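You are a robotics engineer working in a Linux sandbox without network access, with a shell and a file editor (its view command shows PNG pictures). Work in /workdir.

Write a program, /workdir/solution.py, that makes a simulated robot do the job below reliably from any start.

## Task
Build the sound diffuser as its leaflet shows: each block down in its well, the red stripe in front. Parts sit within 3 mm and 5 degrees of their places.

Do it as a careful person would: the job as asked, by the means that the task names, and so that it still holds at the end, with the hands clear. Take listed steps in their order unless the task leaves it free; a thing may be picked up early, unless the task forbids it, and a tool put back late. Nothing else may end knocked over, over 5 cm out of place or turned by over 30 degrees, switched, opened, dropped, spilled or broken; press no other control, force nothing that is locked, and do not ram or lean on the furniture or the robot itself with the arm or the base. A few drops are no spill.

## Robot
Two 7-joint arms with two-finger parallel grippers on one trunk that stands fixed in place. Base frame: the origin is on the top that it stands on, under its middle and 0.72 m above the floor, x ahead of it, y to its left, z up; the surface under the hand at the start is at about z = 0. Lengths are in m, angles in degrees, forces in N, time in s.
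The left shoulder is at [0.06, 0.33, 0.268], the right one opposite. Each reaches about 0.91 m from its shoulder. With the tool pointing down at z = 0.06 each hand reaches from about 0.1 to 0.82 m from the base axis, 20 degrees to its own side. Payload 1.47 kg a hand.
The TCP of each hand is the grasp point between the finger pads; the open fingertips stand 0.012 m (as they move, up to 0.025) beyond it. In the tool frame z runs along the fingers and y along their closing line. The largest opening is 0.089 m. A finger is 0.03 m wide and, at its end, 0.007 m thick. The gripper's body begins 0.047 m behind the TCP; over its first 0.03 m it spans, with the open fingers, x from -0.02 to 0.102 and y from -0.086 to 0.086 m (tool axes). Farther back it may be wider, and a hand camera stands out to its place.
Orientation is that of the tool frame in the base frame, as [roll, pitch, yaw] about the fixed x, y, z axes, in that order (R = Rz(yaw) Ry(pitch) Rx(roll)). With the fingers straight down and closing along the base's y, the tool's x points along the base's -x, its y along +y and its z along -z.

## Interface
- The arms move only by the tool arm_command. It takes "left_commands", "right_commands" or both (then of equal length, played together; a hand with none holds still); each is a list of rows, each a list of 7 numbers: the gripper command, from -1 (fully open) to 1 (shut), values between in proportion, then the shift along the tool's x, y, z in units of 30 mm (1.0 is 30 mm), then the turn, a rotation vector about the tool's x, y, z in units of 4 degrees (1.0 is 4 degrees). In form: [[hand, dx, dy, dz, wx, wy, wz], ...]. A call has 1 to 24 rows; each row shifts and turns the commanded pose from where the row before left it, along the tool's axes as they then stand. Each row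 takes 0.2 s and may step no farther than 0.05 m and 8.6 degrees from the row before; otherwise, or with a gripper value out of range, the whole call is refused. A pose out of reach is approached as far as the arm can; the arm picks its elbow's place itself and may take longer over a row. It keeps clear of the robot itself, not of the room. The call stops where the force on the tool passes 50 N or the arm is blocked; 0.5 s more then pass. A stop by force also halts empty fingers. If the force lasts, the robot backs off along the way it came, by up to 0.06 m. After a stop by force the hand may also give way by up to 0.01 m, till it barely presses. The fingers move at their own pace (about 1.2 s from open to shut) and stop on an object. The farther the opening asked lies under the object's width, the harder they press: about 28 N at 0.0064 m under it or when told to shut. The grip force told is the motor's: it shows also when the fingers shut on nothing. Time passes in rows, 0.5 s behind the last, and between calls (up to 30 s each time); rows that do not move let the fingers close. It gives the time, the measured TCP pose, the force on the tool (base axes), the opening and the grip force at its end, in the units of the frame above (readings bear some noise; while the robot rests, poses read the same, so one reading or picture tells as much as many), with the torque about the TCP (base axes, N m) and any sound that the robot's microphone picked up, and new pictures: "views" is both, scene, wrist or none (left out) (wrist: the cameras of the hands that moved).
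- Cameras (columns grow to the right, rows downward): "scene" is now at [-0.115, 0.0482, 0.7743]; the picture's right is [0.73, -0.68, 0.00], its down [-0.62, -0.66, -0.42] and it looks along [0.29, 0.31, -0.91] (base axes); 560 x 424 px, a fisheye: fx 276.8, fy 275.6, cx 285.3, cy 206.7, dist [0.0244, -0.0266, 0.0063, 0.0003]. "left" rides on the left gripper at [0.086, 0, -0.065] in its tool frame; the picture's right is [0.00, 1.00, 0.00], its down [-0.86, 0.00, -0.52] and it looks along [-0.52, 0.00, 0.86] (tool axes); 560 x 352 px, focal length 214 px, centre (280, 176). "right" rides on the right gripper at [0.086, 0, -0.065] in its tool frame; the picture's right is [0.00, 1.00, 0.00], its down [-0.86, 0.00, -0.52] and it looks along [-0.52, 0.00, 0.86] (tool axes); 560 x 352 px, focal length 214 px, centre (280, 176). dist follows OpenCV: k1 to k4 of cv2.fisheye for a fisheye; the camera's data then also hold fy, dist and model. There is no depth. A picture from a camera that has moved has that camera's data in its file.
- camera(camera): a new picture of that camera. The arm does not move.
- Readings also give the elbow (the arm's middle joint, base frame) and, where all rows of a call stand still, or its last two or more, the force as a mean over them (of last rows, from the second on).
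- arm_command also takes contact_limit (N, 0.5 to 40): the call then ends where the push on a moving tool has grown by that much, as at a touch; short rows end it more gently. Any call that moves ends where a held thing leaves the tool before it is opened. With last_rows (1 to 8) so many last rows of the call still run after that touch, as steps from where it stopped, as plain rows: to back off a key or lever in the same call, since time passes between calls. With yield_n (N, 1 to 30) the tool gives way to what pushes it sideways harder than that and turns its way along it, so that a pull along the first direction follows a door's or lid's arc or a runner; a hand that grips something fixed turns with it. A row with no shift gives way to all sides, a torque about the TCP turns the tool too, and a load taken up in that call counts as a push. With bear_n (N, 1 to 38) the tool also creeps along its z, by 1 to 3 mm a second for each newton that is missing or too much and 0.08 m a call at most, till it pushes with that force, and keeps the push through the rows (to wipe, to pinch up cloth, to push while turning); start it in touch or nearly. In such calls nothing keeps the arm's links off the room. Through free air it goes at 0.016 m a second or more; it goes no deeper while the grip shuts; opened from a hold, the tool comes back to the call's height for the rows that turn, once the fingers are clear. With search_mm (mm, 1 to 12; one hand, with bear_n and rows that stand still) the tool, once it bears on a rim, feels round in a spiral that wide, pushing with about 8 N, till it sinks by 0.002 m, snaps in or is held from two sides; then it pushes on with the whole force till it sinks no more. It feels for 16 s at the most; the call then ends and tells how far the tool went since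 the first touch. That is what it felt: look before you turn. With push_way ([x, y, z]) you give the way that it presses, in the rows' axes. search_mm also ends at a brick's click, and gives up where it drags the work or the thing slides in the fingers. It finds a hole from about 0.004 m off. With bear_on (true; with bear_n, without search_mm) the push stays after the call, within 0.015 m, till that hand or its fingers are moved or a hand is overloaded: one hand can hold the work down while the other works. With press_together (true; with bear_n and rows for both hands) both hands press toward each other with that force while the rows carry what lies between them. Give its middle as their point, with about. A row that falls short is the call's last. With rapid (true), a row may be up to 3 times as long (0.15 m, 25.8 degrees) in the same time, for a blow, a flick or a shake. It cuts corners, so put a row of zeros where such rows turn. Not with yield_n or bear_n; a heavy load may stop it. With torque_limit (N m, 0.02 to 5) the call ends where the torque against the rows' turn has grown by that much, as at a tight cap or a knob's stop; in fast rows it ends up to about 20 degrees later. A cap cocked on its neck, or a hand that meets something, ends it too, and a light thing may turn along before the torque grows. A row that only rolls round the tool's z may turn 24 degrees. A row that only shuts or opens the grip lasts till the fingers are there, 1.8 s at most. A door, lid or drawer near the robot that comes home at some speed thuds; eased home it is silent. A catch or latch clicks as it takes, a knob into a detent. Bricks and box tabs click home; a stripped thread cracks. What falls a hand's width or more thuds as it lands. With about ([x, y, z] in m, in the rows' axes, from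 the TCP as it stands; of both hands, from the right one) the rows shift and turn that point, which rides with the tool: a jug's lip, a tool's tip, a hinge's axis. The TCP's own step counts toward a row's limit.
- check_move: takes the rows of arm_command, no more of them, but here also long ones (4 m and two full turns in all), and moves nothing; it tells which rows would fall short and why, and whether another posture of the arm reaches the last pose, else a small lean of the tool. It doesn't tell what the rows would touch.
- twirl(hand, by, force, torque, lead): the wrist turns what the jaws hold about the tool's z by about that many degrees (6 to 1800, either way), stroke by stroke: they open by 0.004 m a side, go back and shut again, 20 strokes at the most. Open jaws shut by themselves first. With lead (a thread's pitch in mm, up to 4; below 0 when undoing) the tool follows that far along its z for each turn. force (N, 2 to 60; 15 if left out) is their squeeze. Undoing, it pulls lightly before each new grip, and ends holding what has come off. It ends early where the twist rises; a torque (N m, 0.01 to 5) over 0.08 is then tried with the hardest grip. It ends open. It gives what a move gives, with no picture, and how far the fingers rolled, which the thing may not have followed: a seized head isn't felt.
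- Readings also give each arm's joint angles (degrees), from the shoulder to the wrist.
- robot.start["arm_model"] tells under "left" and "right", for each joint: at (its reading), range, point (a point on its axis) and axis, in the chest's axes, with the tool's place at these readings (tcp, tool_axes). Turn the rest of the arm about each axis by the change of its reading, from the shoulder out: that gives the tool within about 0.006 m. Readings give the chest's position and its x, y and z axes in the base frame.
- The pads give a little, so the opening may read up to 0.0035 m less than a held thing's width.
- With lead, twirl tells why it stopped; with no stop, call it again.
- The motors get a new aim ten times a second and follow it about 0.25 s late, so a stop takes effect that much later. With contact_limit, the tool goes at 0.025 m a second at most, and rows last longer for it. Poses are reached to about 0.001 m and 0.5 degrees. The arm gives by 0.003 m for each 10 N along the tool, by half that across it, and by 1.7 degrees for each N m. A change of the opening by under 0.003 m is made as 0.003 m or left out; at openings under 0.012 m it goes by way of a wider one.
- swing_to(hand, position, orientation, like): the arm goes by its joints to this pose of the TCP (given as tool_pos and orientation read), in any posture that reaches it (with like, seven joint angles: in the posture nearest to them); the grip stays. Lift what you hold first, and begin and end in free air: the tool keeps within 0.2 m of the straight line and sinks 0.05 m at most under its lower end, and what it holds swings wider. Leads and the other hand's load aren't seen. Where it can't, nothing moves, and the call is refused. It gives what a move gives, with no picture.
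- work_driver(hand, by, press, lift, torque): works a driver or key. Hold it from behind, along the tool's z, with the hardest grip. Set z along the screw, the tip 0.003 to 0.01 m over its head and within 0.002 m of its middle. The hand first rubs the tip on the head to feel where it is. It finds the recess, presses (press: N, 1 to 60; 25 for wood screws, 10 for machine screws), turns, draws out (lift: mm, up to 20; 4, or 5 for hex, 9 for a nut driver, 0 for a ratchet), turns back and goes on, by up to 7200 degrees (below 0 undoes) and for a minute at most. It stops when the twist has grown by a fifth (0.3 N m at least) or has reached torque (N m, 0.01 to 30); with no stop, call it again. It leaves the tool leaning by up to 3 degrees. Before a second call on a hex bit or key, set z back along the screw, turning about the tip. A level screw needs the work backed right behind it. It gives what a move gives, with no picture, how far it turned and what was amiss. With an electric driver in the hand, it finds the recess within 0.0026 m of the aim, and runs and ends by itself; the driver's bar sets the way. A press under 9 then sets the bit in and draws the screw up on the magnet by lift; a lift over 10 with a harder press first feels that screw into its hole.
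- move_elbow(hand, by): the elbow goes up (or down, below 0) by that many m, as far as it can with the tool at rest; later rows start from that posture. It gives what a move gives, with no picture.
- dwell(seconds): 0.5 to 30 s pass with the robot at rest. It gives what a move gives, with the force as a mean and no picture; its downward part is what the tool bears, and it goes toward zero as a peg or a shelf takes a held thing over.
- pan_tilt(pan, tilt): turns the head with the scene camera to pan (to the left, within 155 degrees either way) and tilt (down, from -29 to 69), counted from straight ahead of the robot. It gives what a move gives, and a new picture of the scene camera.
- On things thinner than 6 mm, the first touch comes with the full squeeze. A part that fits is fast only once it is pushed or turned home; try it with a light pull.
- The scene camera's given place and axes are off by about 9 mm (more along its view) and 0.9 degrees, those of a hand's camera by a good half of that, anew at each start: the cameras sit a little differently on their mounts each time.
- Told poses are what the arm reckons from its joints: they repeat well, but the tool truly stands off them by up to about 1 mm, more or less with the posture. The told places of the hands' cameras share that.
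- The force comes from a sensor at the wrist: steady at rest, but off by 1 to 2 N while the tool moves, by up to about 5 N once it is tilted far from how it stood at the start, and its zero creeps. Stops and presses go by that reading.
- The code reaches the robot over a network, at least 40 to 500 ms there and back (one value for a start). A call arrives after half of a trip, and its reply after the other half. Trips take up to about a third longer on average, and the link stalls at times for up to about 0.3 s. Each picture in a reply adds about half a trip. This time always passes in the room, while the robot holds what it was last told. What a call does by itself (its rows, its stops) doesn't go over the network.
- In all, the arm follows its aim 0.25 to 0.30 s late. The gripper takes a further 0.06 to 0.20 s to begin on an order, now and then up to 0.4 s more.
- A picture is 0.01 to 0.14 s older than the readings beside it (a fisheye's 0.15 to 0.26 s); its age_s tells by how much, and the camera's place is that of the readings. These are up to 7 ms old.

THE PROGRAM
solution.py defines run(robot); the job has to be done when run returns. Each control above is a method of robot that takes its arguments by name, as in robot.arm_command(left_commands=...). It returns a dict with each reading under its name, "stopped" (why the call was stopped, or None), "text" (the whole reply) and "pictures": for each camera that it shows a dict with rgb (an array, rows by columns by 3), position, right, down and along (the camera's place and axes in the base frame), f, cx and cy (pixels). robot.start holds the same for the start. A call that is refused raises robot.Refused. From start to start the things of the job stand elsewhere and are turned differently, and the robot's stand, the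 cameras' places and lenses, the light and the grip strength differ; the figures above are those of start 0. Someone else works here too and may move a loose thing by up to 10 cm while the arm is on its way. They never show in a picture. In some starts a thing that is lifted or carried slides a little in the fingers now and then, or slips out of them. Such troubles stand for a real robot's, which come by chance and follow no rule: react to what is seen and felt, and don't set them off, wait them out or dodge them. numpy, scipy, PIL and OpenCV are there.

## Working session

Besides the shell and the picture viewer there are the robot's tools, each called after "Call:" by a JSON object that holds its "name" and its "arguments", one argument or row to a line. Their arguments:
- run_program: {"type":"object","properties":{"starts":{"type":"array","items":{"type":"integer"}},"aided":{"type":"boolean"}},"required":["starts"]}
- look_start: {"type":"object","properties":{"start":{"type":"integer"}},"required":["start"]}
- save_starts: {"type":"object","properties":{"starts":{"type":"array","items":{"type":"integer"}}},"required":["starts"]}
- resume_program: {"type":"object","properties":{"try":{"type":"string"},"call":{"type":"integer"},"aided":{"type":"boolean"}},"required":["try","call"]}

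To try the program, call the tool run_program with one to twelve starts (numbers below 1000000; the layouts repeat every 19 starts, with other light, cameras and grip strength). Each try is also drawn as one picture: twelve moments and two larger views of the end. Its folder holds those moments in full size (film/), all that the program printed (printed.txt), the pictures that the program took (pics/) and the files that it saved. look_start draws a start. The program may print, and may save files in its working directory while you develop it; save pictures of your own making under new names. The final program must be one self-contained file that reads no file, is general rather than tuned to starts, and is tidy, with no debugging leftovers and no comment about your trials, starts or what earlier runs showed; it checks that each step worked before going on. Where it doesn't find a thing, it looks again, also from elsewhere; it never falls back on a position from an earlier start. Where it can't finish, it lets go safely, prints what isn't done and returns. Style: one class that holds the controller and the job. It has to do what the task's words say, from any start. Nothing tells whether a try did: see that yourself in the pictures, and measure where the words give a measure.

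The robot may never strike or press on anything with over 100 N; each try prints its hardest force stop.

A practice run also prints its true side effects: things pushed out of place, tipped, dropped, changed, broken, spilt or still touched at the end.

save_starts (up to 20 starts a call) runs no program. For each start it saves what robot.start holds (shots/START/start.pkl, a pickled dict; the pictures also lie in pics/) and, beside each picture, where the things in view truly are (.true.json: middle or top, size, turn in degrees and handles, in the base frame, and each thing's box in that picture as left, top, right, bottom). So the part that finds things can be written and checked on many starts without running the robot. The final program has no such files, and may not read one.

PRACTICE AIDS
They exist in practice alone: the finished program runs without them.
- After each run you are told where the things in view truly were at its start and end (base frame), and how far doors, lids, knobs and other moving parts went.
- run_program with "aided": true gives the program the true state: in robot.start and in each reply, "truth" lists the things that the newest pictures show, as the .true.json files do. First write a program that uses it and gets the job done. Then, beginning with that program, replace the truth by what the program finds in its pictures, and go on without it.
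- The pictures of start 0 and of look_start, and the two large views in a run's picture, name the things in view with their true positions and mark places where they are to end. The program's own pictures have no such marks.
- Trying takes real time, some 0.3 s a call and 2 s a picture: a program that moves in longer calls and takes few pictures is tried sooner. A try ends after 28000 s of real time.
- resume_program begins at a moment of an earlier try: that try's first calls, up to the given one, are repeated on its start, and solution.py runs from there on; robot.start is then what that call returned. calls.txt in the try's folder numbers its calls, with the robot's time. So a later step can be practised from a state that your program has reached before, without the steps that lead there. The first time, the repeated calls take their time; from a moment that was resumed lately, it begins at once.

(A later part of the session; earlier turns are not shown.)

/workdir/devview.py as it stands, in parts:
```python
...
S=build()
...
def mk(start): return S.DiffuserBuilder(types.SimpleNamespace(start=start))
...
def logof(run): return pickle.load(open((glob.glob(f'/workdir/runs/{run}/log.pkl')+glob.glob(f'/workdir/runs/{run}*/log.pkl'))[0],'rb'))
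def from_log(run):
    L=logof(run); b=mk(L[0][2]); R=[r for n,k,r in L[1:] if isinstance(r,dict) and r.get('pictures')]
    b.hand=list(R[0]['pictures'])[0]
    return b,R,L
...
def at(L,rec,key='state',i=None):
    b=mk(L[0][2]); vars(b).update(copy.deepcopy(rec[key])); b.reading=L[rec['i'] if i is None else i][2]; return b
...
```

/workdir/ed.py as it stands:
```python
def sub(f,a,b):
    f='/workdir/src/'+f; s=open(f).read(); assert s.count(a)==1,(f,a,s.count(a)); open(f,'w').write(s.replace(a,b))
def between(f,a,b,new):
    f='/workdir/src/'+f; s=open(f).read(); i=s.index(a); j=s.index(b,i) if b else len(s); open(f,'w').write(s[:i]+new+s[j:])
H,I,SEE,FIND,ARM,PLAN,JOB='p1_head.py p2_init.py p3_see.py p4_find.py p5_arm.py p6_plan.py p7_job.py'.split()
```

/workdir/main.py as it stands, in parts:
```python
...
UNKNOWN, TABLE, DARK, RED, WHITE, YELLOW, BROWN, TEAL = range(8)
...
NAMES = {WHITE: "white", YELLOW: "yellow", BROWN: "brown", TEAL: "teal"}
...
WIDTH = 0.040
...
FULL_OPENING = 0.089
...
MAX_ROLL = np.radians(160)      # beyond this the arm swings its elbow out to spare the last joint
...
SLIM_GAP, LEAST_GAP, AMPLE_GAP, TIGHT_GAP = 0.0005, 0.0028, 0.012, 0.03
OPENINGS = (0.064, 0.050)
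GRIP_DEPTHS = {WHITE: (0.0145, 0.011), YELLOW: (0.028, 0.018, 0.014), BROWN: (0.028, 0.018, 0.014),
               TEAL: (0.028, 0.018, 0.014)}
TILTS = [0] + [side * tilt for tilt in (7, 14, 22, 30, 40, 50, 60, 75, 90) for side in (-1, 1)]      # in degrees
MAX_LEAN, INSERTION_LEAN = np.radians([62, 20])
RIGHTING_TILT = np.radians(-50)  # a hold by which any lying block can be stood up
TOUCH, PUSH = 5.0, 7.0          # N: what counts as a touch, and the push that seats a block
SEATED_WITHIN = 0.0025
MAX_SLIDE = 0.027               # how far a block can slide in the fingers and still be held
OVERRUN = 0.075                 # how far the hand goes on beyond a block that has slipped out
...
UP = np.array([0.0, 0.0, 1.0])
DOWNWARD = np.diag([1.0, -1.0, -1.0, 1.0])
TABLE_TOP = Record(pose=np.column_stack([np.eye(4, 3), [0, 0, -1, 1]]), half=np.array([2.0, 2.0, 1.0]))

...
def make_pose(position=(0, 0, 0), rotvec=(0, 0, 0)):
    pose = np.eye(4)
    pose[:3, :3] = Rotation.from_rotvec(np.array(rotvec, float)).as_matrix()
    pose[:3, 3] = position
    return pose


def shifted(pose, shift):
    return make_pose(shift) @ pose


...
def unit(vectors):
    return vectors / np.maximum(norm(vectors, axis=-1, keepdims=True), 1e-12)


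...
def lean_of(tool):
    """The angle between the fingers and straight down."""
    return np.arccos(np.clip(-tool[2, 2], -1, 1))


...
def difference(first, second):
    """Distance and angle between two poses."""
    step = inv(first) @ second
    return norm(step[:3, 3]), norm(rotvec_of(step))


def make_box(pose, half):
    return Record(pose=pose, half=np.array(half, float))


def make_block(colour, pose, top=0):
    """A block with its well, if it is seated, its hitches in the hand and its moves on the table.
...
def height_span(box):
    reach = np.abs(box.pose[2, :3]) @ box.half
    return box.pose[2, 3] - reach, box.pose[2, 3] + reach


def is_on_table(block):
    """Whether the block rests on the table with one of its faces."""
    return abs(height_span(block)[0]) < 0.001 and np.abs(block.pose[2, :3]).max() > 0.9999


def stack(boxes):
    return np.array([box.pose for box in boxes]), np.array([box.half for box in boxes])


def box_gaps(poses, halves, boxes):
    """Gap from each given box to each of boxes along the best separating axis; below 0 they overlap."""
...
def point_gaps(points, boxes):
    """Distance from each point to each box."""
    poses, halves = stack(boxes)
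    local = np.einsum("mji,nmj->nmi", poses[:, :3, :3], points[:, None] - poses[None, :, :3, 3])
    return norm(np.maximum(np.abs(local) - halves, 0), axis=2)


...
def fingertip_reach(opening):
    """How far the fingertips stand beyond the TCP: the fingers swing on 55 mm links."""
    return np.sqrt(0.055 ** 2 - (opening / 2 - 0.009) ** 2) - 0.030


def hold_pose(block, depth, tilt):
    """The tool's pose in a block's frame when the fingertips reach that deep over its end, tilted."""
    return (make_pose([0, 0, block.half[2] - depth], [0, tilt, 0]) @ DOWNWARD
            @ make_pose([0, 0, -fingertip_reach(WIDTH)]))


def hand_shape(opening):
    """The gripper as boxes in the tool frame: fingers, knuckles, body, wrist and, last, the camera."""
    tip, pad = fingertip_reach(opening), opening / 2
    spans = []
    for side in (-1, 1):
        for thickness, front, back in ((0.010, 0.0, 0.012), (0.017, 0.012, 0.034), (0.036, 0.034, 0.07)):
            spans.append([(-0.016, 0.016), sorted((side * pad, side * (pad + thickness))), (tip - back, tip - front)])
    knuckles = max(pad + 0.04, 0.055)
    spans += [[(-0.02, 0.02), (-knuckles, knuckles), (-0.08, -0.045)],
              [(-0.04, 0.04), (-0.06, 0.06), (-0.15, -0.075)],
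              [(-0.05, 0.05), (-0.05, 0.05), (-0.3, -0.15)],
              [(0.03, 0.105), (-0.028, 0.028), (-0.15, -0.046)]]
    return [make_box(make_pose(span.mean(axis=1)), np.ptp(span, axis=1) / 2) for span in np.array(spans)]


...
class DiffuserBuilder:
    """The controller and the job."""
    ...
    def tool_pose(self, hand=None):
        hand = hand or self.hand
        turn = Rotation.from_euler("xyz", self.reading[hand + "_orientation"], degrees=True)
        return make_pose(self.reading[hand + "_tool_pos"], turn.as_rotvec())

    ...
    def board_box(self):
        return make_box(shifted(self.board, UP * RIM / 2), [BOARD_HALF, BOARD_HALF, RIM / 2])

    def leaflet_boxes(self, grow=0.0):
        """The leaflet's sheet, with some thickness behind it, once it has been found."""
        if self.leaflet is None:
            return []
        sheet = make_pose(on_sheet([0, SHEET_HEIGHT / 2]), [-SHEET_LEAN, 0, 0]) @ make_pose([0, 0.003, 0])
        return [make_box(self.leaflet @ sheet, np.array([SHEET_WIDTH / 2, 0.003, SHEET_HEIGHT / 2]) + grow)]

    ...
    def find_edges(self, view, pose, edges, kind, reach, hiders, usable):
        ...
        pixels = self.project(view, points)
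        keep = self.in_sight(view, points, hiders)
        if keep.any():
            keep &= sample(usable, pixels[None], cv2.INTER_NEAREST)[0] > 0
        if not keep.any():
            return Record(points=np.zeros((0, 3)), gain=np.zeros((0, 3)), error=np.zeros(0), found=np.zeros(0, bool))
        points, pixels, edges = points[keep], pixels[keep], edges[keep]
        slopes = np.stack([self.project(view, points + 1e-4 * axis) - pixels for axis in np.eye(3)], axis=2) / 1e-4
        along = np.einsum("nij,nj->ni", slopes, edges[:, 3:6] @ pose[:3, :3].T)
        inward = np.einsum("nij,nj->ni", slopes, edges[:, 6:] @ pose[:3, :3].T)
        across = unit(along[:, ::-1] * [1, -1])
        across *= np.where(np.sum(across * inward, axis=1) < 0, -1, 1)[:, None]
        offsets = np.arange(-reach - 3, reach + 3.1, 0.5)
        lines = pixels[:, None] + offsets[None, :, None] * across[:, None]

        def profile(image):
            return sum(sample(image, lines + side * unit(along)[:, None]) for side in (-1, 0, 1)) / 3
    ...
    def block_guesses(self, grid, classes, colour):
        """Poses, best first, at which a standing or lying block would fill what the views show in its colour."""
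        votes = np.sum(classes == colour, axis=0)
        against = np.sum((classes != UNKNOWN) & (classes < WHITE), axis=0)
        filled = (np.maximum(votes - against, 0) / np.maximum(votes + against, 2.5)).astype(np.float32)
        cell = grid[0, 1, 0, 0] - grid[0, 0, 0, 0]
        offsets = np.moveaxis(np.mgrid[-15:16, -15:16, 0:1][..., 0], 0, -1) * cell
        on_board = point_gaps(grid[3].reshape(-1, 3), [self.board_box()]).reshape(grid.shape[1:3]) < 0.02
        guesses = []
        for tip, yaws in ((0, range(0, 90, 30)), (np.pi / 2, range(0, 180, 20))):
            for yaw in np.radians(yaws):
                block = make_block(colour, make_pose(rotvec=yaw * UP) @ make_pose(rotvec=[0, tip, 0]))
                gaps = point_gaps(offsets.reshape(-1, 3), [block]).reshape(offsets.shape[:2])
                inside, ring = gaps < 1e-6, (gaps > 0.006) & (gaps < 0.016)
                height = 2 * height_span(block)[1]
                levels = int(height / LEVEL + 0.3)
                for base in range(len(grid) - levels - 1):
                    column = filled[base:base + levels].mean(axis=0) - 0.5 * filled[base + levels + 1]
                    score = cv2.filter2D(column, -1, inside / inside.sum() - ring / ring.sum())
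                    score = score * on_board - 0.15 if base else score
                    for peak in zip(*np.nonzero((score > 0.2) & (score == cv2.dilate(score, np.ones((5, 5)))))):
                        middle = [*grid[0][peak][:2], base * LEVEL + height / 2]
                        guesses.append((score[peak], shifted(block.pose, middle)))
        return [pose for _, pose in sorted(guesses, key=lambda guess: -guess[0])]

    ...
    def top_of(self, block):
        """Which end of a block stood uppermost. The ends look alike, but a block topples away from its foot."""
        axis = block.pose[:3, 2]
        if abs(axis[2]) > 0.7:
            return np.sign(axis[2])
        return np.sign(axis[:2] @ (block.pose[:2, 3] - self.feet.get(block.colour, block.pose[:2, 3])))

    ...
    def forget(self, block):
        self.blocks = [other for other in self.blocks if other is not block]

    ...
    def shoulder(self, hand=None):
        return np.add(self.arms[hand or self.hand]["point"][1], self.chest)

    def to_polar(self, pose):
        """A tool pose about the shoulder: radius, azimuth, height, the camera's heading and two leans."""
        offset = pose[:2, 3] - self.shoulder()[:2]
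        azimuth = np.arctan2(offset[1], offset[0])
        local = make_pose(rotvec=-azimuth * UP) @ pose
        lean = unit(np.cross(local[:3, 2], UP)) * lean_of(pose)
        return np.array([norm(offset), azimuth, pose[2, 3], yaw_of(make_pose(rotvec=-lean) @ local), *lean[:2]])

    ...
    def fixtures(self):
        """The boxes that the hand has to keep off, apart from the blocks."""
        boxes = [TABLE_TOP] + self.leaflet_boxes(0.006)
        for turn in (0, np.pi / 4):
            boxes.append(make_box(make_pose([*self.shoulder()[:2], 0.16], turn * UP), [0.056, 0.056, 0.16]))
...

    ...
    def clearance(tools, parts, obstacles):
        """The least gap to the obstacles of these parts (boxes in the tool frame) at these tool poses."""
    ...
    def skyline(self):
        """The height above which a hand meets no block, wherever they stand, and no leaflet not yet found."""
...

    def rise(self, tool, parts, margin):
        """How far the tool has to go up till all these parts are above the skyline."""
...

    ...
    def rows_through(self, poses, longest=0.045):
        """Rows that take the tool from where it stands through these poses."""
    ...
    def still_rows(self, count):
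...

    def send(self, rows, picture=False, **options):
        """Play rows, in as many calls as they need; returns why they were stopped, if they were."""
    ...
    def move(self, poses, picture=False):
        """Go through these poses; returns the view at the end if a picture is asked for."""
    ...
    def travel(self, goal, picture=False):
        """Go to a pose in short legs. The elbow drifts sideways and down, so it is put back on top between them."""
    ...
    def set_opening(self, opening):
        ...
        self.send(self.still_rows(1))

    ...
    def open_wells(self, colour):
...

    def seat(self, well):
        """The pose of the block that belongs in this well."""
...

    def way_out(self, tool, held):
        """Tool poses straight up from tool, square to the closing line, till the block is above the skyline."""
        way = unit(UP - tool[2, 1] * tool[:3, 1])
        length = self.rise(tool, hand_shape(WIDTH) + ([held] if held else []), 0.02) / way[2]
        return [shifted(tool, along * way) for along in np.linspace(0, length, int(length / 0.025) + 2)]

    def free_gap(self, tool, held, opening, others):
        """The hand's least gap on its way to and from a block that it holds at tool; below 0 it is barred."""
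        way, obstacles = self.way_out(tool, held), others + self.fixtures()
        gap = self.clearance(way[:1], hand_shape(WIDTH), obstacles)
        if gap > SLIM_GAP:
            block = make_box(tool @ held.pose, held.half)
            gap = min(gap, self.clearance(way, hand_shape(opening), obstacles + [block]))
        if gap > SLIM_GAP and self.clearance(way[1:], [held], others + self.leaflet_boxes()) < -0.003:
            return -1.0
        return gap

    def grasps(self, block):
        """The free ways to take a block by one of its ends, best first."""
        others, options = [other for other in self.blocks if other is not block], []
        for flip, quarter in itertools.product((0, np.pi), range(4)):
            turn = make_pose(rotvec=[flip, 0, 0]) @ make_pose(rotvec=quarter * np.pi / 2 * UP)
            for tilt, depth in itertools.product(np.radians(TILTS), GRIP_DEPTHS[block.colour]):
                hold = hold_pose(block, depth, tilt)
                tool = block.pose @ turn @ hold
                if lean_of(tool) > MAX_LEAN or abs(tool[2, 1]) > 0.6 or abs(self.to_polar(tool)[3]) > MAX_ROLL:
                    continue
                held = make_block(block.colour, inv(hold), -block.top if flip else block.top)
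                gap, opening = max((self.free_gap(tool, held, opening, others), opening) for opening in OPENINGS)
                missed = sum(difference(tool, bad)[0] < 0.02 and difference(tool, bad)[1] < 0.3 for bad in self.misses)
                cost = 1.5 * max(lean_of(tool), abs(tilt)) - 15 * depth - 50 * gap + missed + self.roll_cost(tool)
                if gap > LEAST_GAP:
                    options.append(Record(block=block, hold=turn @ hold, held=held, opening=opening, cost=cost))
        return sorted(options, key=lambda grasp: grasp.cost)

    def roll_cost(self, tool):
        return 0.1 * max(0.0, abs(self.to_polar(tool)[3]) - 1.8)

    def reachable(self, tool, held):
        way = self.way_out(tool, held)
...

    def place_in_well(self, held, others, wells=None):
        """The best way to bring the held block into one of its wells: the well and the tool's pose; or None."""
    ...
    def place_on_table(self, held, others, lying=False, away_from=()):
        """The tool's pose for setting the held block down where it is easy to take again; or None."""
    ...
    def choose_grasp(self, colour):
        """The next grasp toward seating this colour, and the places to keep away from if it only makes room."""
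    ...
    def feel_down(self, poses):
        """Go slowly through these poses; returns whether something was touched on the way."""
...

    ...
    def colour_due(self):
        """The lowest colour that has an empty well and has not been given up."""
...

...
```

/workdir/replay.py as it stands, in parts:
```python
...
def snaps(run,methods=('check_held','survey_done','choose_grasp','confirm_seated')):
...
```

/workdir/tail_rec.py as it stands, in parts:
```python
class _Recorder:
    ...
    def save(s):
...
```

```bash
cd /workdir; cat > drop.py <<'E'
"""Offline: drop a held block somewhere on its way and let it settle (penalty contacts). Saves resting scenes."""
from devview import *
import sys,time,itertools
from scipy.spatial.transform import Rotation as Rot
rng=np.random.default_rng(int(sys.argv[1])); N=int(sys.argv[2]); runs=sys.argv[3:]
U=np.array([p for p in itertools.product([-1,-.5,0,.5,1],repeat=3) if np.sum(np.abs(p)==1)>=2])   # 44 edge points
def board_boxes(b):
    out=[S.make_box(b.board@S.make_pose([0,0,S.FLOOR/2]),[.1,.1,S.FLOOR/2])]
    for ax in (0,1):
        for c,h in [(-.09325,.00675),(-.044,.0015),(0,.0015),(.044,.0015),(.09325,.00675)]:
            p=[0,0,S.RIM/2]; p[ax]=c; hh=[.1,.1,S.RIM/2]; hh[ax]=h; out.append(S.make_box(b.board@S.make_pose(p),hh))
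    return out
cases=[]
pool=[]
for run in runs:
    L=logof(run); SN=snaps(run)
    pool+=[(run,s,L[0][2],L[s['i']][2]) for s in SN if s['name']=='insert' and all(abs(k.pose[2,2])>.99 for k in s['state']['blocks'])]
    del L
M=16
P=np.zeros((N,3));V=np.zeros((N,3));W=np.zeros((N,3));R=np.zeros((N,3,3));Hf=np.zeros((N,3));OP=np.zeros((N,M,4,4));OH=np.zeros((N,M,3))
for n in range(N):
    run,s,start,rd=pool[rng.integers(len(pool))]
    b=mk(start); vars(b).update(copy.deepcopy(s['state'])); b.reading=rd
    k=b.held; pose=b.tool_pose()@k.pose; wells=b.open_wells(k.colour) or S.WELLS; goal=b.seat(wells[rng.integers(len(wells))])[:3,3]
    f=rng.uniform() if rng.uniform()<.5 else 0.
    P[n]=pose[:3,3]+f*(goal-pose[:3,3])*[1,1,0]; R[n]=Rot.from_rotvec(rng.normal(size=3)*.15).as_matrix()@pose[:3,:3]; Hf[n]=k.half
    V[n]=rng.normal(size=3)*[.15,.15,.05]; W[n]=rng.normal(size=3)*3
    b.held=None
    obs=b.blocks+board_boxes(b)+[S.make_box(x.pose@S.make_pose([0,.02,0]),x.half+[0,.02,0]) for x in b.leaflet_boxes()]
    land=P[n]*[1,1,0]+V[n]*[.17,.17,0]+[0,0,.04]
    d=S.point_gaps(land[None],obs)[0]; d[-1]=0; o=[obs[i] for i in np.argsort(d)[:M]]
    OP[n],OH[n]=S.stack(o)
    cases.append((run,b,k.colour,pose[:2,3].copy()))
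m=500*8*Hf.prod(1); I=m[:,None]/3*((Hf**2).sum(1)[:,None]-Hf**2)
f32=np.float32
OR,OT=OP[:,:,:3,:3],OP[:,:,:3,3]
U2=np.array([p for p in itertools.product([-1,-.5,0,.5,1],repeat=3) if np.sum(np.abs(p)==1)>=2 and p[2]==1])
Q=np.einsum('nmij,nmuj->nmui',OR,U2[None,None]*OH[:,:,None])+OT[:,:,None]; Q=Q.reshape(N,-1,3)
dt=3e-4;K=1500;C=1.0;mu=.6
t0=time.time()
for it in range(4500):
    arm=(U[None]*Hf[:,None])@R.swapaxes(1,2); X=arm+P[:,None]
    if it%12==0:
        loc=np.einsum('nmji,numj->numi',OR,X[:,:,None]-OT[:,None]); c1=np.nonzero((np.abs(loc)-OH[:,None]).max(-1)<.008)
        loc=(Q-P[:,None])@R; c2=np.nonzero((np.abs(loc)-Hf[:,None]).max(-1)<.008)
    n_,u_,m_=c1; loc=np.einsum('kji,kj->ki',OR[n_,m_],X[n_,u_]-OT[n_,m_]); e=np.abs(loc)-OH[n_,m_]; a=e.argmax(1); ii=np.arange(len(a))
    A=[(n_,arm[n_,u_],OR[n_,m_,:,a]*np.sign(loc[ii,a])[:,None],-e[ii,a])]
    n_,q_=c2; r=Q[n_,q_]-P[n_]; loc=np.einsum('kji,kj->ki',R[n_],r); e=np.abs(loc)-Hf[n_]; a=e.argmax(1); ii=np.arange(len(a))
    A.append((n_,r,-R[n_,:,a]*np.sign(loc[ii,a])[:,None],-e[ii,a]))
    n_,u_=np.nonzero(X[...,2]<0); A.append((n_,arm[n_,u_],np.tile(S.UP,(len(n_),1)),-X[n_,u_,2]))
    n_,r,nn,dep=[np.concatenate(x) for x in zip(*A)]; ok=dep>0; n_,r,nn,dep=n_[ok],r[ok],nn[ok],dep[ok]
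    cnt=np.bincount(n_,minlength=N)[n_]; sc=m[n_]/.04/np.sqrt(cnt)
    v=V[n_]+np.cross(W[n_],r); vn=(v*nn).sum(1); vt=v-vn[:,None]*nn
    fn=np.maximum(K*4*dep-C*4*vn,0)*sc; sp=np.linalg.norm(vt,axis=1)+1e-9
    F=fn[:,None]*nn-vt/sp[:,None]*np.minimum(mu*fn,sp*m[n_]/dt/cnt*.3)[:,None]
    Fs=np.zeros((N,3));Ts=np.zeros((N,3)); np.add.at(Fs,n_,F); np.add.at(Ts,n_,np.cross(r,F))
    V+=dt*(Fs/m[:,None]-[0,0,9.81]); wb=np.einsum('nji,nj->ni',R,W); tb=np.einsum('nji,nj->ni',R,Ts)
    W+=dt*np.einsum('nij,nj->ni',R,(tb-np.cross(wb,I*wb))/I); P+=dt*V; R=Rot.from_rotvec(W*dt).as_matrix()@R
out=[]
for n,(run,b,c,p0) in enumerate(cases):
    pose=np.eye(4); pose[:3,:3]=R[n]; pose[:3,3]=P[n]; k=S.make_block(c,pose)
    if np.abs(R[n][2]).max()>.999 and S.height_span(k)[0]<.001:
        a=np.abs(R[n][2]).argmax(); z=R[n][:,a]*np.sign(R[n][2,a]); k.pose[:3,:3]=Rot.from_rotvec(np.cross(z,S.UP)).as_matrix()@R[n]; k.pose[2,3]=k.half[a]
    if np.linalg.norm(V[n])>.03 or S.box_gaps(*S.stack([k]),b.blocks+b.leaflet_boxes()).min()<-.002: continue
    st={a:v for a,v in vars(b).items() if a not in('robot','reading')}; st['reading']={a:v for a,v in b.reading.items() if a not in('pictures','truth')}
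    out.append((run,st,k,p0))
pickle.dump(out,open(f'tmp/drops{sys.argv[1]}.pkl','wb'))
print(len(out),'of',N,'%.0fs'%(time.time()-t0),'flat on table',sum(S.is_on_table(k) for _,_,k,_ in out),'standing',sum(S.is_on_table(k) and abs(k.pose[2,2])>.9 for _,_,k,_ in out),'median dist',np.median([np.linalg.norm(k.pose[:2,3]-p) for _,_,k,p in out]))
E
(python3 replay.py 018_start4 018_start7 018_start11 > o1.txt &  python3 replay.py 018_start8 017_start1 017_start3 > o2.txt; wait; cat o1.txt o2.txt)
(OMP_NUM_THREADS=1 python3 drop.py 1 200 018_start4 018_start7 018_start11 018_start10 > o1.txt 2>&1 & OMP_NUM_THREADS=1 python3 drop.py 2 200 018_start8 017_start1 017_start3 018_start7 > o2.txt 2>&1; wait; cat o1.txt o2.txt)
```

```text
018_start4 85
018_start7 94
018_start11 82
018_start8 104
017_start1 92
017_start3 87
196 of 200 16s flat on table 171 standing 43 median dist 0.09846099995408603
192 of 200 17s flat on table 166 standing 43 median dist 0.09949837694786468
```

```bash
cd /workdir; cat > t33.py <<'E'
# offline planner bench on dropped blocks:  t33.py FILE odd|flat [indices]
from devview import *
import sys,time,itertools
START={}
def load(case):
    run,st,k,p0=copy.deepcopy(case)
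    if run not in START:
        f=f'tmp/start_{run}.pkl'
        if not glob.glob(f): pickle.dump({a:v for a,v in logof(run)[0][2].items() if a!='pictures'},open(f,'wb'))
        START[run]=pickle.load(open(f,'rb'))
    b=mk(START[run]); vars(b).update(st); b.misses=[]; b.feet={k.colour:p0}
    for x in b.blocks: x.top=1
    k.top=b.top_of(k); b.blocks.append(k); return b,k
def sim(b,target,out):
    while target.well is None and b.colour_due()==target.colour:
        c=b.colour_due(); t0=time.time(); g,away=b.choose_grasp(c)
        if g is None:
            out.append('DEAD')
            if not any(k.top for k in b.blocks): return False
            for k in b.blocks: k.top=0
            continue
        k=g.block; tool=k.pose@g.hold; b.forget(k)
        k.pose,k.top=g.held.pose,g.held.top; b.held=k
        pl=b.place_in_well(k,b.blocks) if k.colour==c else None
        tag='%s%.0f'%(S.NAMES[k.colour][0],np.degrees(S.lean_of(tool)))
        if pl: k.well=pl[0]; k.pose=b.seat(pl[0]); tag=tag+'!' if k is target else ''
        else:
            for lying,aw in itertools.product((False,True),(away,[])):
                tl=b.place_on_table(k,b.blocks,lying,aw)
                if tl is not None: break
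            k.pose=tl@k.pose; k.moves+=1; k.top*=k.moves<2; tag+=('_' if lying else '^')+('*' if k is target else '')
        b.held=None; b.blocks.append(k); out.append(tag+('(%.0fs)'%(time.time()-t0) if time.time()-t0>6 else ''))
        if len(out)>20: return False
    return True
def describe(b,k):
    g=S.box_gaps(*S.stack([k]),[b.leaflet_boxes()[0],b.board_box()]+[x for x in b.blocks if x is not k])[0]
    return '%s %s tilt %.0f low %.0f gapL %.0f B %.0f K %.0f r %.2f'%(S.NAMES[k.colour],k.pose[:3,3].round(3),np.degrees(np.arccos(min(1,abs(k.pose[2,2])))),1000*S.height_span(k)[0],1000*g[0],1000*g[1],1000*g[2:].min(),np.linalg.norm((k.pose[:3,3]-b.shoulder())[:2]))
if __name__=='__main__':
    C=pickle.load(open(f'tmp/drops{sys.argv[1]}.pkl','rb')); bad=[]; tot=0; moves=0; t=time.time()
    idx=[int(a) for a in sys.argv[3:]] or [i for i,c in enumerate(C) if S.is_on_table(c[2])==(sys.argv[2]=='flat')]
    for i in idx:
        b,k=load(C[i]); d=describe(b,k); out=[]; ok=sim(b,k,out); tot+=1; moves+=sum(o!='' for o in out)
        if not ok: bad.append(i)
        if not ok or sys.argv[3:]: print(i,C[i][0][4:],d,' '.join(o for o in out if o),flush=True)
    print('bad',len(bad),'of',tot,'all',len(C),bad,'moves',moves,'%.0fs'%(time.time()-t))
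E
export OMP_NUM_THREADS=1 OPENBLAS_NUM_THREADS=1
(python3 drop.py 3 600 018_start4 018_start7 018_start11 018_start10 > o1.txt 2>&1 & python3 drop.py 4 600 018_start8 017_start1 017_start3 018_start7 > o2.txt 2>&1; wait; cat o1.txt o2.txt)
(timeout 450 python3 t33.py 3 odd > o1.txt 2>&1 & timeout 450 python3 t33.py 1 flat > o2.txt 2>&1; wait; cat o1.txt o2.txt)
```

```text
571 of 600 49s flat on table 505 standing 113 median dist 0.0994600681933792
572 of 600 50s flat on table 500 standing 116 median dist 0.09299157734389735
7 start4 yellow [0.35  0.3   0.026] tilt 89 low 6 gapL -0 B -0 K 56 r 0.29 DEAD DEAD
30 start7 white [ 0.402 -0.294  0.052] tilt 90 low 26 gapL 98 B -12 K 29 r 0.34 DEAD DEAD
32 start7 brown [ 0.384 -0.38   0.076] tilt 90 low 56 gapL 110 B 18 K -0 r 0.33 DEAD DEAD
63 start11 yellow [0.473 0.38  0.066] tilt 90 low 38 gapL 120 B -0 K -0 r 0.42 DEAD DEAD
75 start10 white [0.558 0.434 0.054] tilt 90 low 26 gapL 184 B -12 K 36 r 0.51 y0^ y0^ y0^ y0^ y0^ DEAD DEAD
94 start7 white [ 0.346 -0.485  0.045] tilt 56 low 13 gapL 143 B -4 K -1 r 0.33 y0^ b0^ y0^ DEAD DEAD
109 start10 white [0.499 0.34  0.051] tilt 90 low 26 gapL 134 B -12 K 39 r 0.44 y0^ DEAD DEAD
174 start11 brown [0.36  0.479 0.027] tilt 90 low -0 gapL -0 B -0 K 19 r 0.33 DEAD DEAD
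177 start7 brown [ 0.304 -0.309  0.076] tilt 90 low 56 gapL 192 B 18 K -0 r 0.24 DEAD DEAD
215 start11 yellow [0.463 0.291 0.063] tilt 55 low 26 gapL 106 B -12 K -2 r 0.40 DEAD DEAD
235 start4 brown [0.361 0.498 0.032] tilt 68 low -0 gapL -0 B -0 K 46 r 0.34 DEAD DEAD
237 start11 yellow [0.513 0.359 0.053] tilt 90 low 26 gapL 160 B -12 K 1 r 0.45 y0^ y0^ y0^ DEAD DEAD
260 start11 yellow [0.478 0.386 0.052] tilt 90 low 26 gapL 124 B -12 K 1 r 0.42 y0^ y0^ y0^ b0^ DEAD DEAD
266 start11 white [0.564 0.381 0.05 ] tilt 24 low 26 gapL 208 B -12 K 1 r 0.51 y0^ y0^ y0^ DEAD DEAD
376 start11 teal [0.357 0.361 0.041] tilt 72 low -0 gapL -0 B -0 K 10 r 0.30 DEAD DEAD
445 start4 yellow [0.484 0.405 0.055] tilt 80 low 26 gapL 123 B -12 K 4 r 0.43 y0^ y0^ y0^ b0^ DEAD DEAD
458 start7 brown [ 0.291 -0.435  0.075] tilt 77 low 46 gapL 196 B 8 K -1 r 0.25 DEAD DEAD
490 start11 yellow [0.508 0.392 0.053] tilt 81 low 26 gapL 144 B -12 K 8 r 0.45 y0^ y0^ y0^ b0^ DEAD DEAD
553 start4 teal [0.414 0.4   0.076] tilt 90 low 56 gapL 55 B 18 K -0 r 0.36 DEAD DEAD
bad 19 of 66 all 571 [7, 30, 32, 63, 75, 94, 109, 174, 177, 215, 235, 237, 260, 266, 376, 445, 458, 490, 553] moves 154 208s
21 start7 white [ 0.297 -0.495  0.02 ] tilt 90 low 0 gapL 195 B 9 K 2 r 0.29 y0^ y0^ b0^ DEAD DEAD
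33 start10 white [0.902 0.361 0.015] tilt 0 low 0 gapL 534 B 288 K 251 r 0.84 DEAD DEAD
34 start7 white [ 0.38  -0.488  0.02 ] tilt 90 low 0 gapL 112 B 3 K 16 r 0.36 b0^ y0^ DEAD DEAD
35 start7 teal [ 0.108 -0.313  0.02 ] tilt 90 low 0 gapL 367 B 72 K 88 r 0.05 DEAD DEAD
50 start11 yellow [0.615 0.435 0.02 ] tilt 90 low 0 gapL 266 B 5 K 20 r 0.56 DEAD DEAD
59 start11 brown [0.359 0.4   0.02 ] tilt 90 low -0 gapL 8 B 2 K 16 r 0.31 DEAD DEAD
64 start10 white [0.587 0.496 0.02 ] tilt 90 low -0 gapL 222 B 9 K 11 r 0.55 y0^ y0^ DEAD DEAD
70 start7 teal [ 0.351 -0.23   0.02 ] tilt 90 low -0 gapL 125 B 0 K 14 r 0.31 DEAD DEAD
92 start7 yellow [ 0.365 -0.233  0.02 ] tilt 90 low -0 gapL 134 B 3 K 1 r 0.32 t0^ b0^ b0^ b0^ b0^ DEAD DEAD
109 start11 teal [0.416 0.232 0.02 ] tilt 90 low -0 gapL 32 B 8 K 23 r 0.37 DEAD DEAD
116 start4 yellow [0.601 0.33  0.02 ] tilt 90 low -0 gapL 245 B 6 K 26 r 0.54 DEAD DEAD
143 start4 brown [0.425 0.508 0.02 ] tilt 90 low -0 gapL 57 B 3 K 17 r 0.41 t0^ t0^ t0^ t0^ DEAD DEAD
158 start7 yellow [ 0.205 -0.363  0.026] tilt 0 low -0 gapL 294 B 5 K 27 r 0.15 DEAD DEAD
161 start7 yellow [ 0.366 -0.233  0.02 ] tilt 90 low -0 gapL 132 B 5 K 19 r 0.32 t0^ DEAD DEAD
169 start4 teal [0.402 0.249 0.02 ] tilt 90 low -0 gapL 20 B 3 K 17 r 0.35 DEAD DEAD
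176 start7 yellow [ 0.108 -0.215  0.02 ] tilt 90 low -0 gapL 388 B 88 K 90 r 0.12 DEAD DEAD
179 start10 white [0.804 0.678 0.02 ] tilt 90 low -0 gapL 447 B 224 K 229 r 0.82 DEAD DEAD
```

```bash
cd /workdir; cat mkexp.py; cat tail_rec.py tail_dev.py; cat exp1.py | tail -40; sed -n 1,12p runs/018_start10/calls.txt; grep -n "^ *\(27\|28\|29\|30\|31\|32\|33\|34\)\b" runs/018_start8/calls.txt | head -5
```

```text
"""mkexp.py RUN NAME INDEX TAILFILE: solution.py = main + embedded snapshot + tail; prints the call to resume from."""
import sys, base64, zlib
from devview import *
run,name,idx,tail=sys.argv[1:5]
rec=[r for r in snaps(run) if r['name']==name][int(idx)]
blob=base64.b64encode(zlib.compress(pickle.dumps(rec['state']))).decode()
L=logof(run)
open('solution.py','w').write(open('main.py').read()+open('tail_rec.py').read()+f'\nimport pickle, base64, zlib\nSTATE=pickle.loads(zlib.decompress(base64.b64decode("{blob}")))\nARMS={L[0][2]["arm_model"]!r}\n'+open(tail).read())
print('log index',rec['i'],'time',rec['t'])


class _Recorder:
    def __init__(s, robot):
        s._r = robot; s.start = robot.start; s.Refused = robot.Refused; s.log = [('start', {}, robot.start)]
    def __getattr__(s, name):
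        def call(**kw):
            try:
                r = getattr(s._r, name)(**kw)
            except s.Refused as e:
                s.log.append((name, kw, str(e))); raise
            s.log.append((name, kw, r)); return r
        return call
    def save(s):
        import pickle
        pickle.dump(s.log, open('log.pkl', 'wb'))


def run(robot):
    import time
    rec = _Recorder(robot); b = DiffuserBuilder(rec); t = time.process_time()
    try:
        b.build()
    finally:
        rec.save(); open('notes.txt', 'w').write('\n'.join(b.notes) + '\n')
        import pickle
        pickle.dump({k: v for k, v in vars(b).items() if k not in ('robot', 'reading')}, open('state.pkl', 'wb'))
        print('cpu %.0f' % (time.process_time() - t))
def run(robot):
    rec=_Recorder(robot); rec.start=dict(robot.start,arm_model=ARMS); b=DiffuserBuilder(rec); vars(b).update(STATE)
    well=(1,2); H=b.hand
    for dx,dy,yaw,opt in [(0,0,0,{}),(.8,0,0,{}),(1.5,0,0,{}),(2.2,0,0,{}),(-.8,0,0,{}),(-1.5,0,0,{}),(0,.8,0,{}),(0,1.5,0,{}),(0,-.8,0,{}),(0,-1.5,0,{}),(1.2,1.2,0,{}),(0,0,2,{}),(0,0,-3.5,{}),
                          (1.5,0,0,dict(yield_n=2)),(0,1.5,0,dict(yield_n=2)),(0,0,0,dict(yield_n=2))]:
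        tool=b.place_in_well(b.held,b.blocks,[well])[1]
        v=b.move([shifted(tool,UP*0.08)],picture=True); p=b.fit_board(b.board,[v],(4,3,2)); moved=(p-b.board)[:2,3]*1000; b.move_board(p)
        tool=b.place_in_well(b.held,b.blocks,[well])[1]; aim=tool@make_pose([dx/1000,dy/1000,0],[0,0,np.radians(yaw)])
        b.move([shifted(aim,UP*0.016)]); t0=b.reading['time_s']; out=[]
        for n in (6,6):
            s=b.send(b.still_rows(n),bear_n=7,**opt); d=inv(tool)@b.tool_pose()
            out.append('%.1fs %s F%s %s'%(b.reading['time_s']-t0,(d[:3,3]*1000).round(1),b.reading[H+'_contact_force'],(s or '')[:50]))
        print('board',moved.round(1),'|',dx,dy,yaw,opt,*out)
    rec.save()
1 3.5 s arm_command
2 5.7 s arm_command
3 7.8 s arm_command
4 9.6 s swing_to
5 10.6 s arm_command
6 11.9 s arm_command
7 13.4 s swing_to
8 15.7 s arm_command
9 18.0 s arm_command
10 20.1 s arm_command
11 21.6 s arm_command
12 23.9 s arm_command
27:27 46.8 s arm_command
28:28 49.0 s arm_command
29:29 63.7 s arm_command
30:30 64.9 s arm_command
31:31 65.1 s check_move
```

```bash
cd /workdir; cat > exp2.py <<'E'
def run(robot):
    rec=_Recorder(robot); rec.start=dict(robot.start,arm_model=ARMS); b=DiffuserBuilder(rec); vars(b).update(STATE)
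    H=b.hand
    def truth(k):
        T=[t for t in b.reading['truth'] if t['name'].startswith(NAMES[k.colour])]
        t=min(T,key=lambda t:norm(np.array(t['centre'])-k.pose[:3,3])); return t
    def drag(k,way,force,turn=0,off=0):
        top=np.array([*k.pose[:2,3],height_span(k)[1]])-off*unit(way)
        yaw=np.arctan2(way[1],way[0])+turn
        tools=[make_pose(top+UP*fingertip_reach(0),(yaw+a)*UP)@DOWNWARD for a in (0,np.pi)]
        tool=min(tools,key=lambda t:abs(b.to_polar(t)[3]))
        b.set_opening(0.0)
        b.travel(b.way_out(tool,None)[-1],picture=True); t0=truth(k)
        hit=b.feel_down([shifted(tool,-0.004*UP)]); z=b.tool_pose()[2,3]-tool[2,3]
        here=b.tool_pose(); pw=(-UP@here[:3,:3]).tolist()
        b.send(b.still_rows(5),bear_n=force,push_way=pw); F0=b.reading[H+'_contact_force']; here=b.tool_pose(); T0=b.reading['time_s']
        s=b.send(b.rows_through([shifted(here,way)],0.006),bear_n=force,push_way=pw); F=b.reading[H+'_contact_force']; d=(b.tool_pose()-here)[:3,3]; T1=b.reading['time_s']
        b.move(b.way_out(b.tool_pose(),None)[-1:],picture=True); t1=truth(k)
        print(NAMES[k.colour],'way',way.round(3),'N',force,'turn',round(turn,1),'off',off,'hit',hit,round(z*1000,1),'F',F0,F,'tool',d.round(3),'%.1fs'%(T1-T0),(s or '')[:60],'| block',(np.array(t1['centre'])-t0['centre']).round(3),t0['yaw'],t1['yaw'],t0['tilt'],t1['tilt'])
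        k.pose=shifted(k.pose,np.array(t1['centre'])-k.pose[:3,3])
    k=[k for k in b.blocks if k.colour==TEAL and abs(k.pose[2,2])<.5][0]
    ax=k.pose[:3,2]*[1,1,0]; side=np.cross(UP,ax); side*=np.sign(side[0])
    drag(k,side*0.03,5); drag(k,-side*0.03,5,np.pi/2); drag(k,side*0.03,3,0,0.006); drag(k,ax*0.04,5); drag(k,-ax*0.04,8,np.pi/2)
    k=min([k for k in b.blocks if k.colour==BROWN],key=lambda k:norm(k.pose[:2,3]-[0.616,0.077]))
    drag(k,np.array([0.03,0,0]),5)
    k=[k for k in b.blocks if k.colour==YELLOW and k.well is None][0]
    drag(k,np.array([0.035,-0.035,0]),4,np.pi/4)
    rec.save()
E
python3 - <<'E'
from devview import *
print([(i,s['t']) for i,s in enumerate([s for s in snaps('018_start10') if s['name']=='choose_grasp'])])
E
```

```text
[(0, 54.4), (1, 94.4), (2, 123.0), (3, 160.0), (4, 205.0), (5, 253.2), (6, 300.4), (7, 346.7), (8, 393.4), (9, 440.1), (10, 477.1), (11, 483.5), (12, 489.8), (13, 492.2), (14, 494.3), (15, 496.6), (16, 527.4), (17, 557.1), (18, 589.0), (19, 598.8), (20, 651.1), (21, 689.1), (22, 721.0), (23, 750.9), (24, 780.9), (25, 812.5), (26, 864.0), (27, 897.0), (28, 926.0), (29, 960.6), (30, 995.6), (31, 1038.7), (32, 1076.5), (33, 1114.3)]
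```

```bash
cd /workdir; cp solution.py tmp/solution_018.py; python3 mkexp.py 018_start10 choose_grasp 22 exp2.py; grep -n " 721.0 " runs/018_start10/calls.txt
```

```text
log index 335 time 721.0
335:335 721.0 s arm_command
```

Call:
{"name": "resume_program", "arguments": {
  "try": "018_start10",
  "call": 335,
  "aided": true
}}

```text
start 10: the program ran to its end; ended at 841 s after 57 calls; force stops 0; side effects: none; picture: runs/019_start10/film.png
truly, at the start (base frame, m): diffuser board middle [0.506, 0.365, 0.019], turned -92.0 degrees; white diffuser block middle [0.671, 0.327, 0.015], turned 130.0 degrees; white diffuser block middle [0.641, 0.585, 0.015], turned 73.0 degrees; white diffuser block middle [0.593, 0.203, 0.015], turned 61.0 degrees; white diffuser block middle [0.687, 0.655, 0.015], turned -89.0 degrees; yellow diffuser block middle [0.505, 0.225, 0.026], turned 90.0 degrees; yellow diffuser block middle [0.557, 0.547, 0.026], turned 13.0 degrees; yellow diffuser block middle [0.42, 0.22, 0.026], turned 95.0 degrees; yellow diffuser block middle [0.482, 0.545, 0.026], turned -84.0 degrees; brown diffuser block middle [0.51, 0.138, 0.037], turned 99.0 degrees; brown diffuser block middle [0.409, 0.512, 0.037], turned 87.0 degrees; brown diffuser block middle [0.616, 0.077, 0.037], turned 73.0 degrees; brown diffuser block middle [0.515, 0.652, 0.037], turned 78.0 degrees; teal diffuser block middle [0.438, 0.145, 0.048], turned 83.0 degrees; teal diffuser block middle [0.491, 0.071, 0.048], turned 103.0 degrees; teal diffuser block middle [0.348, 0.641, 0.048], turned 117.0 degrees
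truly, at the end (base frame, m): diffuser board middle [0.506, 0.365, 0.019], turned -92.0 degrees; white diffuser block middle [0.559, 0.341, 0.041], turned 179.0 degrees; white diffuser block middle [0.473, 0.432, 0.041], turned -92.0 degrees; white diffuser block middle [0.425, 0.301, 0.041], turned 88.0 degrees; white diffuser block middle [0.516, 0.387, 0.041], turned -91.0 degrees; yellow diffuser block middle [0.562, 0.43, 0.052], turned 88.0 degrees; yellow diffuser block middle [0.513, 0.299, 0.052], turned 88.0 degrees; yellow diffuser block middle [0.399, 0.235, 0.026], turned 65.0 degrees; yellow diffuser block middle [0.429, 0.39, 0.052], turned -92.0 degrees; brown diffuser block middle [0.51, 0.138, 0.037], turned 99.0 degrees; brown diffuser block middle [0.409, 0.512, 0.037], turned 87.0 degrees; brown diffuser block middle [0.588, 0.141, 0.037], turned 71.0 degrees; brown diffuser block middle [0.515, 0.652, 0.037], turned 78.0 degrees; teal diffuser block middle [0.491, 0.071, 0.048], turned 103.0 degrees; teal diffuser block middle [0.348, 0.641, 0.048], turned 117.0 degrees; teal diffuser block middle [0.31, 0.081, 0.048], turned 73.0 degrees
teal way [ 0.03 -0.    0.  ] N 5 turn 0 off 0 hit True -0.1 F [-0.9, 0.4, 4.7] [-2.8, 0.5, 5.3] tool [0.029 0.001 0.   ] 2.0s  | block [0.025 0.    0.   ] 0.0 0.0 90 90
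teal way [-0.03  0.   -0.  ] N 5 turn 1.6 off 0 hit True 0.0 F [-1.7, 0.4, 5.9] [2.4, 0.7, 4.8] tool [-0.028 -0.     0.   ] 1.9s  | block [-0.027  0.     0.   ] 0.0 0.0 90 90
teal way [ 0.03 -0.    0.  ] N 3 turn 0 off 0.006 hit True -0.2 F [1.3, 1.0, 2.8] [-2.0, 0.5, 4.0] tool [0.029 0.    0.   ] 2.2s  | block [0.017 0.    0.   ] 0.0 -1.0 90 90
teal way [-0.   -0.04  0.  ] N 5 turn 0 off 0 hit True 0.1 F [-2.1, 0.5, 6.1] [-1.0, 1.6, 5.0] tool [ 0.    -0.039 -0.   ] 2.2s  | block [ 0.001 -0.038  0.   ] -1.0 -1.0 90 90
teal way [ 0.    0.04 -0.  ] N 8 turn 1.6 off 0 hit True -0.1 F [-2.1, 1.1, 8.5] [1.1, -2.7, 7.4] tool [0.002 0.037 0.   ] 2.2s  | block [0.002 0.037 0.   ] -1.0 0.0 90 90
brown way [0.03 0.   0.  ] N 5 turn 0 off 0 hit False -4.5 F [0.2, 0.7, 0.2] [0.2, 0.8, 0.4] tool [ 0.03   0.    -0.012] 1.8s  | block [-0.028  0.064  0.   ] 73.0 71.0 0 0
yellow way [ 0.035 -0.035  0.   ] N 4 turn 0.8 off 0 hit False -2.1 F [-0.1, -0.1, 2.9] [0.0, 0.8, -0.1] tool [ 0.035 -0.036 -0.002] 2.7s  | block [ 0.03  -0.005 -0.005] 64.0 65.0 47 0
```

```bash
cd /workdir; export OMP_NUM_THREADS=1 OPENBLAS_NUM_THREADS=1
sed -i 's/V\[n\]=rng.normal(size=3)\*\[.15,.15,.05\]; W\[n\]=rng.normal(size=3)\*3/V[n]=rng.normal(size=3)*[.1,.1,.05]; W[n]=rng.normal(size=3)*1.5/; s/K=1500;C=1.0;mu=.6/K=1500;C=3.5;mu=.45/; s/size=3)\*.15).as_matrix/size=3)*.1).as_matrix/' drop.py
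(python3 drop.py 5 700 018_start4 018_start7 018_start11 018_start10 > o1.txt 2>&1 & python3 drop.py 6 700 018_start8 017_start1 017_start3 018_start7 > o2.txt 2>&1; wait; cat o1.txt o2.txt)
cat > t34.py <<'E'
from t33 import *
C=pickle.load(open(f'tmp/drops{sys.argv[1]}.pkl','rb'))
for i in sys.argv[2:]:
    b,k=load(C[int(i)]); print(i,describe(b,k),'top',k.top); others=[x for x in b.blocks if x is not k]
    G=b.grasps(k); print('  grasps',len(G))
    for g in G[:4]:
        tool=k.pose@g.hold
        print('   lean %.0f'%np.degrees(S.lean_of(tool)),'held',g.held.pose[:3,3].round(3),g.held.top,'reach',b.reachable(tool,g.held),'stand',b.place_on_table(g.held,others) is not None,'lie',b.place_on_table(g.held,others,True) is not None)
E
python3 t34.py 3 30 32 63 75 109 215 266 553
```

```text
669 of 700 42s flat on table 579 standing 285 median dist 0.0656933936208978
664 of 700 42s flat on table 574 standing 274 median dist 0.06664453469847717
30 white [ 0.402 -0.294  0.052] tilt 90 low 26 gapL 98 B -12 K 29 r 0.34 top -1.0
  grasps 0
32 brown [ 0.384 -0.38   0.076] tilt 90 low 56 gapL 110 B 18 K -0 r 0.33 top 1.0
  grasps 0
63 yellow [0.473 0.38  0.066] tilt 90 low 38 gapL 120 B -0 K -0 r 0.42 top 1.0
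  grasps 0
75 white [0.558 0.434 0.054] tilt 90 low 26 gapL 184 B -12 K 36 r 0.51 top -1.0
  grasps 0
109 white [0.499 0.34  0.051] tilt 90 low 26 gapL 134 B -12 K 39 r 0.44 top 1.0
  grasps 8
   lean 17 held [ 0.    -0.     0.024] 1.0 reach True stand False lie True
   lean 17 held [-0.    -0.     0.024] -1.0 reach True stand False lie True
   lean 17 held [ 0.004 -0.     0.024] 1.0 reach True stand False lie True
   lean 17 held [-0.004 -0.     0.024] -1.0 reach True stand False lie True
215 yellow [0.463 0.291 0.063] tilt 55 low 26 gapL 106 B -12 K -2 r 0.40 top 1.0
  grasps 0
266 white [0.564 0.381 0.05 ] tilt 24 low 26 gapL 208 B -12 K 1 r 0.51 top 1.0
  grasps 0
553 teal [0.414 0.4   0.076] tilt 90 low 56 gapL 55 B 18 K -0 r 0.36 top 1.0
  grasps 0
```

```bash
cd /workdir; cp -r src tmp/src_018; cat > e1.py <<'E'
from ed import *
sub(H,'''OPENINGS = (0.064, 0.050)
''','''WIDE, NARROW = 0.024, 0.010     # how much wider than a block the fingers are opened
''')
sub(H,'''TILTS = [0] + [side * tilt for tilt in (7, 14, 22, 30, 40, 50, 60, 75, 90) for side in (-1, 1)]      # in degrees
''','''SIDE_DEPTHS = (0.018, 0.011)
TILTS = np.radians([0] + [side * tilt for tilt in (7, 14, 22, 30, 40, 50, 60, 75, 90) for side in (-1, 1)])
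''')
sub(H,'''TOUCH, PUSH = 5.0, 7.0          # N: what counts as a touch, and the push that seats a block
''','''TOUCH, PUSH = 5.0, 7.0          # N: what counts as a touch, and the push that seats a block
DRAG_LENGTHS = (0.025, 0.05, 0.08, 0.12)
''')
sub(H,'''TABLE_TOP = Record(''','''CUBE_TURNS = [np.block([[turn.round(), np.zeros((3, 1))], [0, 0, 0, 1]])
              for turn in Rotation.create_group("O").as_matrix()]
TABLE_TOP = Record(''')
between(H,'def hold_pose(','def hand_shape(','''def hold_pose(block, turn, depth, tilt, aside=0.0):
    """The tool's pose in a block's frame when the fingertips reach that deep over one of its faces.

    The turn's z axis points to that face and its y axis along the closing line. The tool is tilted about
    that line, and it is shifted toward one edge of the face by aside, from -1 to 1.
    """
    half = block.half @ np.abs(turn[:3, :3])
    return (turn @ make_pose([aside * (half[0] - 0.012), 0, half[2] - depth], [0, tilt, 0]) @ DOWNWARD
            @ make_pose([0, 0, -fingertip_reach(2 * half[1])]))


def opening_for(held, play=0.0):
    """The opening of the fingers, with this play, for a block whose pose is in the tool frame."""
    return min(2 * held.half[np.argmax(np.abs(held.pose[1, :3]))] + play, FULL_OPENING - 0.001)


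''')
between(PLAN,'    def way_out(','    def roll_cost(','''    def way_out(self, tool, held):
        """Tool poses straight up from tool, square to the closing line, till the block is above the skyline."""
        way = unit(UP - tool[2, 1] * tool[:3, 1])
        length = self.rise(tool, hand_shape(WIDTH) + ([held] if held else []), 0.02) / way[2]
        return [shifted(tool, along * way) for along in np.linspace(0, length, int(length / 0.025) + 2)]

    def free_gap(self, tool, held, play, others):
        """The hand's least gap on its way to and from a block that it holds at tool; below 0 it is barred."""
        way, obstacles = self.way_out(tool, held), others + self.fixtures()
        gap = self.clearance(way[:1], hand_shape(opening_for(held)), obstacles)
        if gap > SLIM_GAP:
            block = make_box(tool @ held.pose, held.half)
            gap = min(gap, self.clearance(way, hand_shape(opening_for(held, play)), obstacles + [block]))
        if gap > SLIM_GAP and self.clearance(way[1:], [held], others + self.leaflet_boxes()) < -0.003:
            return -1.0
        return gap

    def grasps(self, block, others):
        """The free ways to take a block, best first: over an end, or, unless it stands on the table, over a side."""
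        options = []
        for turn in CUBE_TURNS:
            if turn[2, 2]:
                holds = itertools.product(GRIP_DEPTHS[block.colour], TILTS, [0])
            else:
                holds = [] if is_standing(block) else itertools.product(SIDE_DEPTHS, TILTS[np.abs(TILTS) < 0.8], (0, -1, 1))
            for depth, tilt, aside in holds if abs((block.pose @ turn)[2, 1]) < 0.6 else []:
                tool = block.pose @ hold_pose(block, turn, depth, tilt, aside)
                if lean_of(tool) > MAX_LEAN or abs(self.to_polar(tool)[3]) > MAX_ROLL:
                    continue
                held = make_block(block.colour, inv(tool) @ block.pose, block.top)
                gap, play = max((self.free_gap(tool, held, play, others), play) for play in (WIDE, NARROW))
                missed = sum(difference(tool, bad)[0] < 0.02 and difference(tool, bad)[1] < 0.3 for bad in self.misses)
                slant = max(lean_of(tool), abs(tilt) if turn[2, 2] else np.pi / 2 + 0.2 * abs(tilt) + 0.1 * abs(aside))
                cost = 1.5 * slant - 15 * depth - 50 * gap + missed + self.roll_cost(tool)
                if gap > LEAST_GAP:
                    options.append(Record(block=block, held=held, opening=opening_for(held, play), cost=cost))
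        return sorted(options, key=lambda grasp: grasp.cost)

''')
sub(H,'''def stack(boxes):''','''def is_standing(block):
    return is_on_table(block) and abs(block.pose[2, 2]) > 0.9


def stack(boxes):''')
E
python3 e1.py; grep -n "OPENINGS\|\.hold\b\|WIDTH)" src/*.py | cut -c1-170
```

```text
src/p6_plan.py:18:        length = self.rise(tool, hand_shape(WIDTH) + ([held] if held else []), 0.02) / way[2]
src/p6_plan.py:66:                gap = self.free_gap(tool, held, OPENINGS[-1], others)
src/p6_plan.py:95:                if (all(self.free_gap(tool, hold, OPENINGS[0], others) > least for tool, hold in ways)
src/p6_plan.py:107:                if self.reachable(block.pose @ grasp.hold, grasp.held):
src/p7_job.py:158:        return abs(self.reading[self.hand + "_opening"] - WIDTH) < 0.004
src/p7_job.py:164:        planned = block.pose @ grasp.hold
src/p7_job.py:171:        tool = block.pose @ grasp.hold
src/p7_job.py:255:        block = self.let_go(OPENINGS[-1])
src/p7_job.py:280:        if self.free_gap(tool, self.held, OPENINGS[0], self.blocks) < SLIM_GAP:
src/p7_job.py:288:        block = self.let_go(OPENINGS[0])
src/p7_job.py:328:        self.let_go(OPENINGS[0])
src/p7_job.py:337:            self.set_opening(OPENINGS[0])
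```

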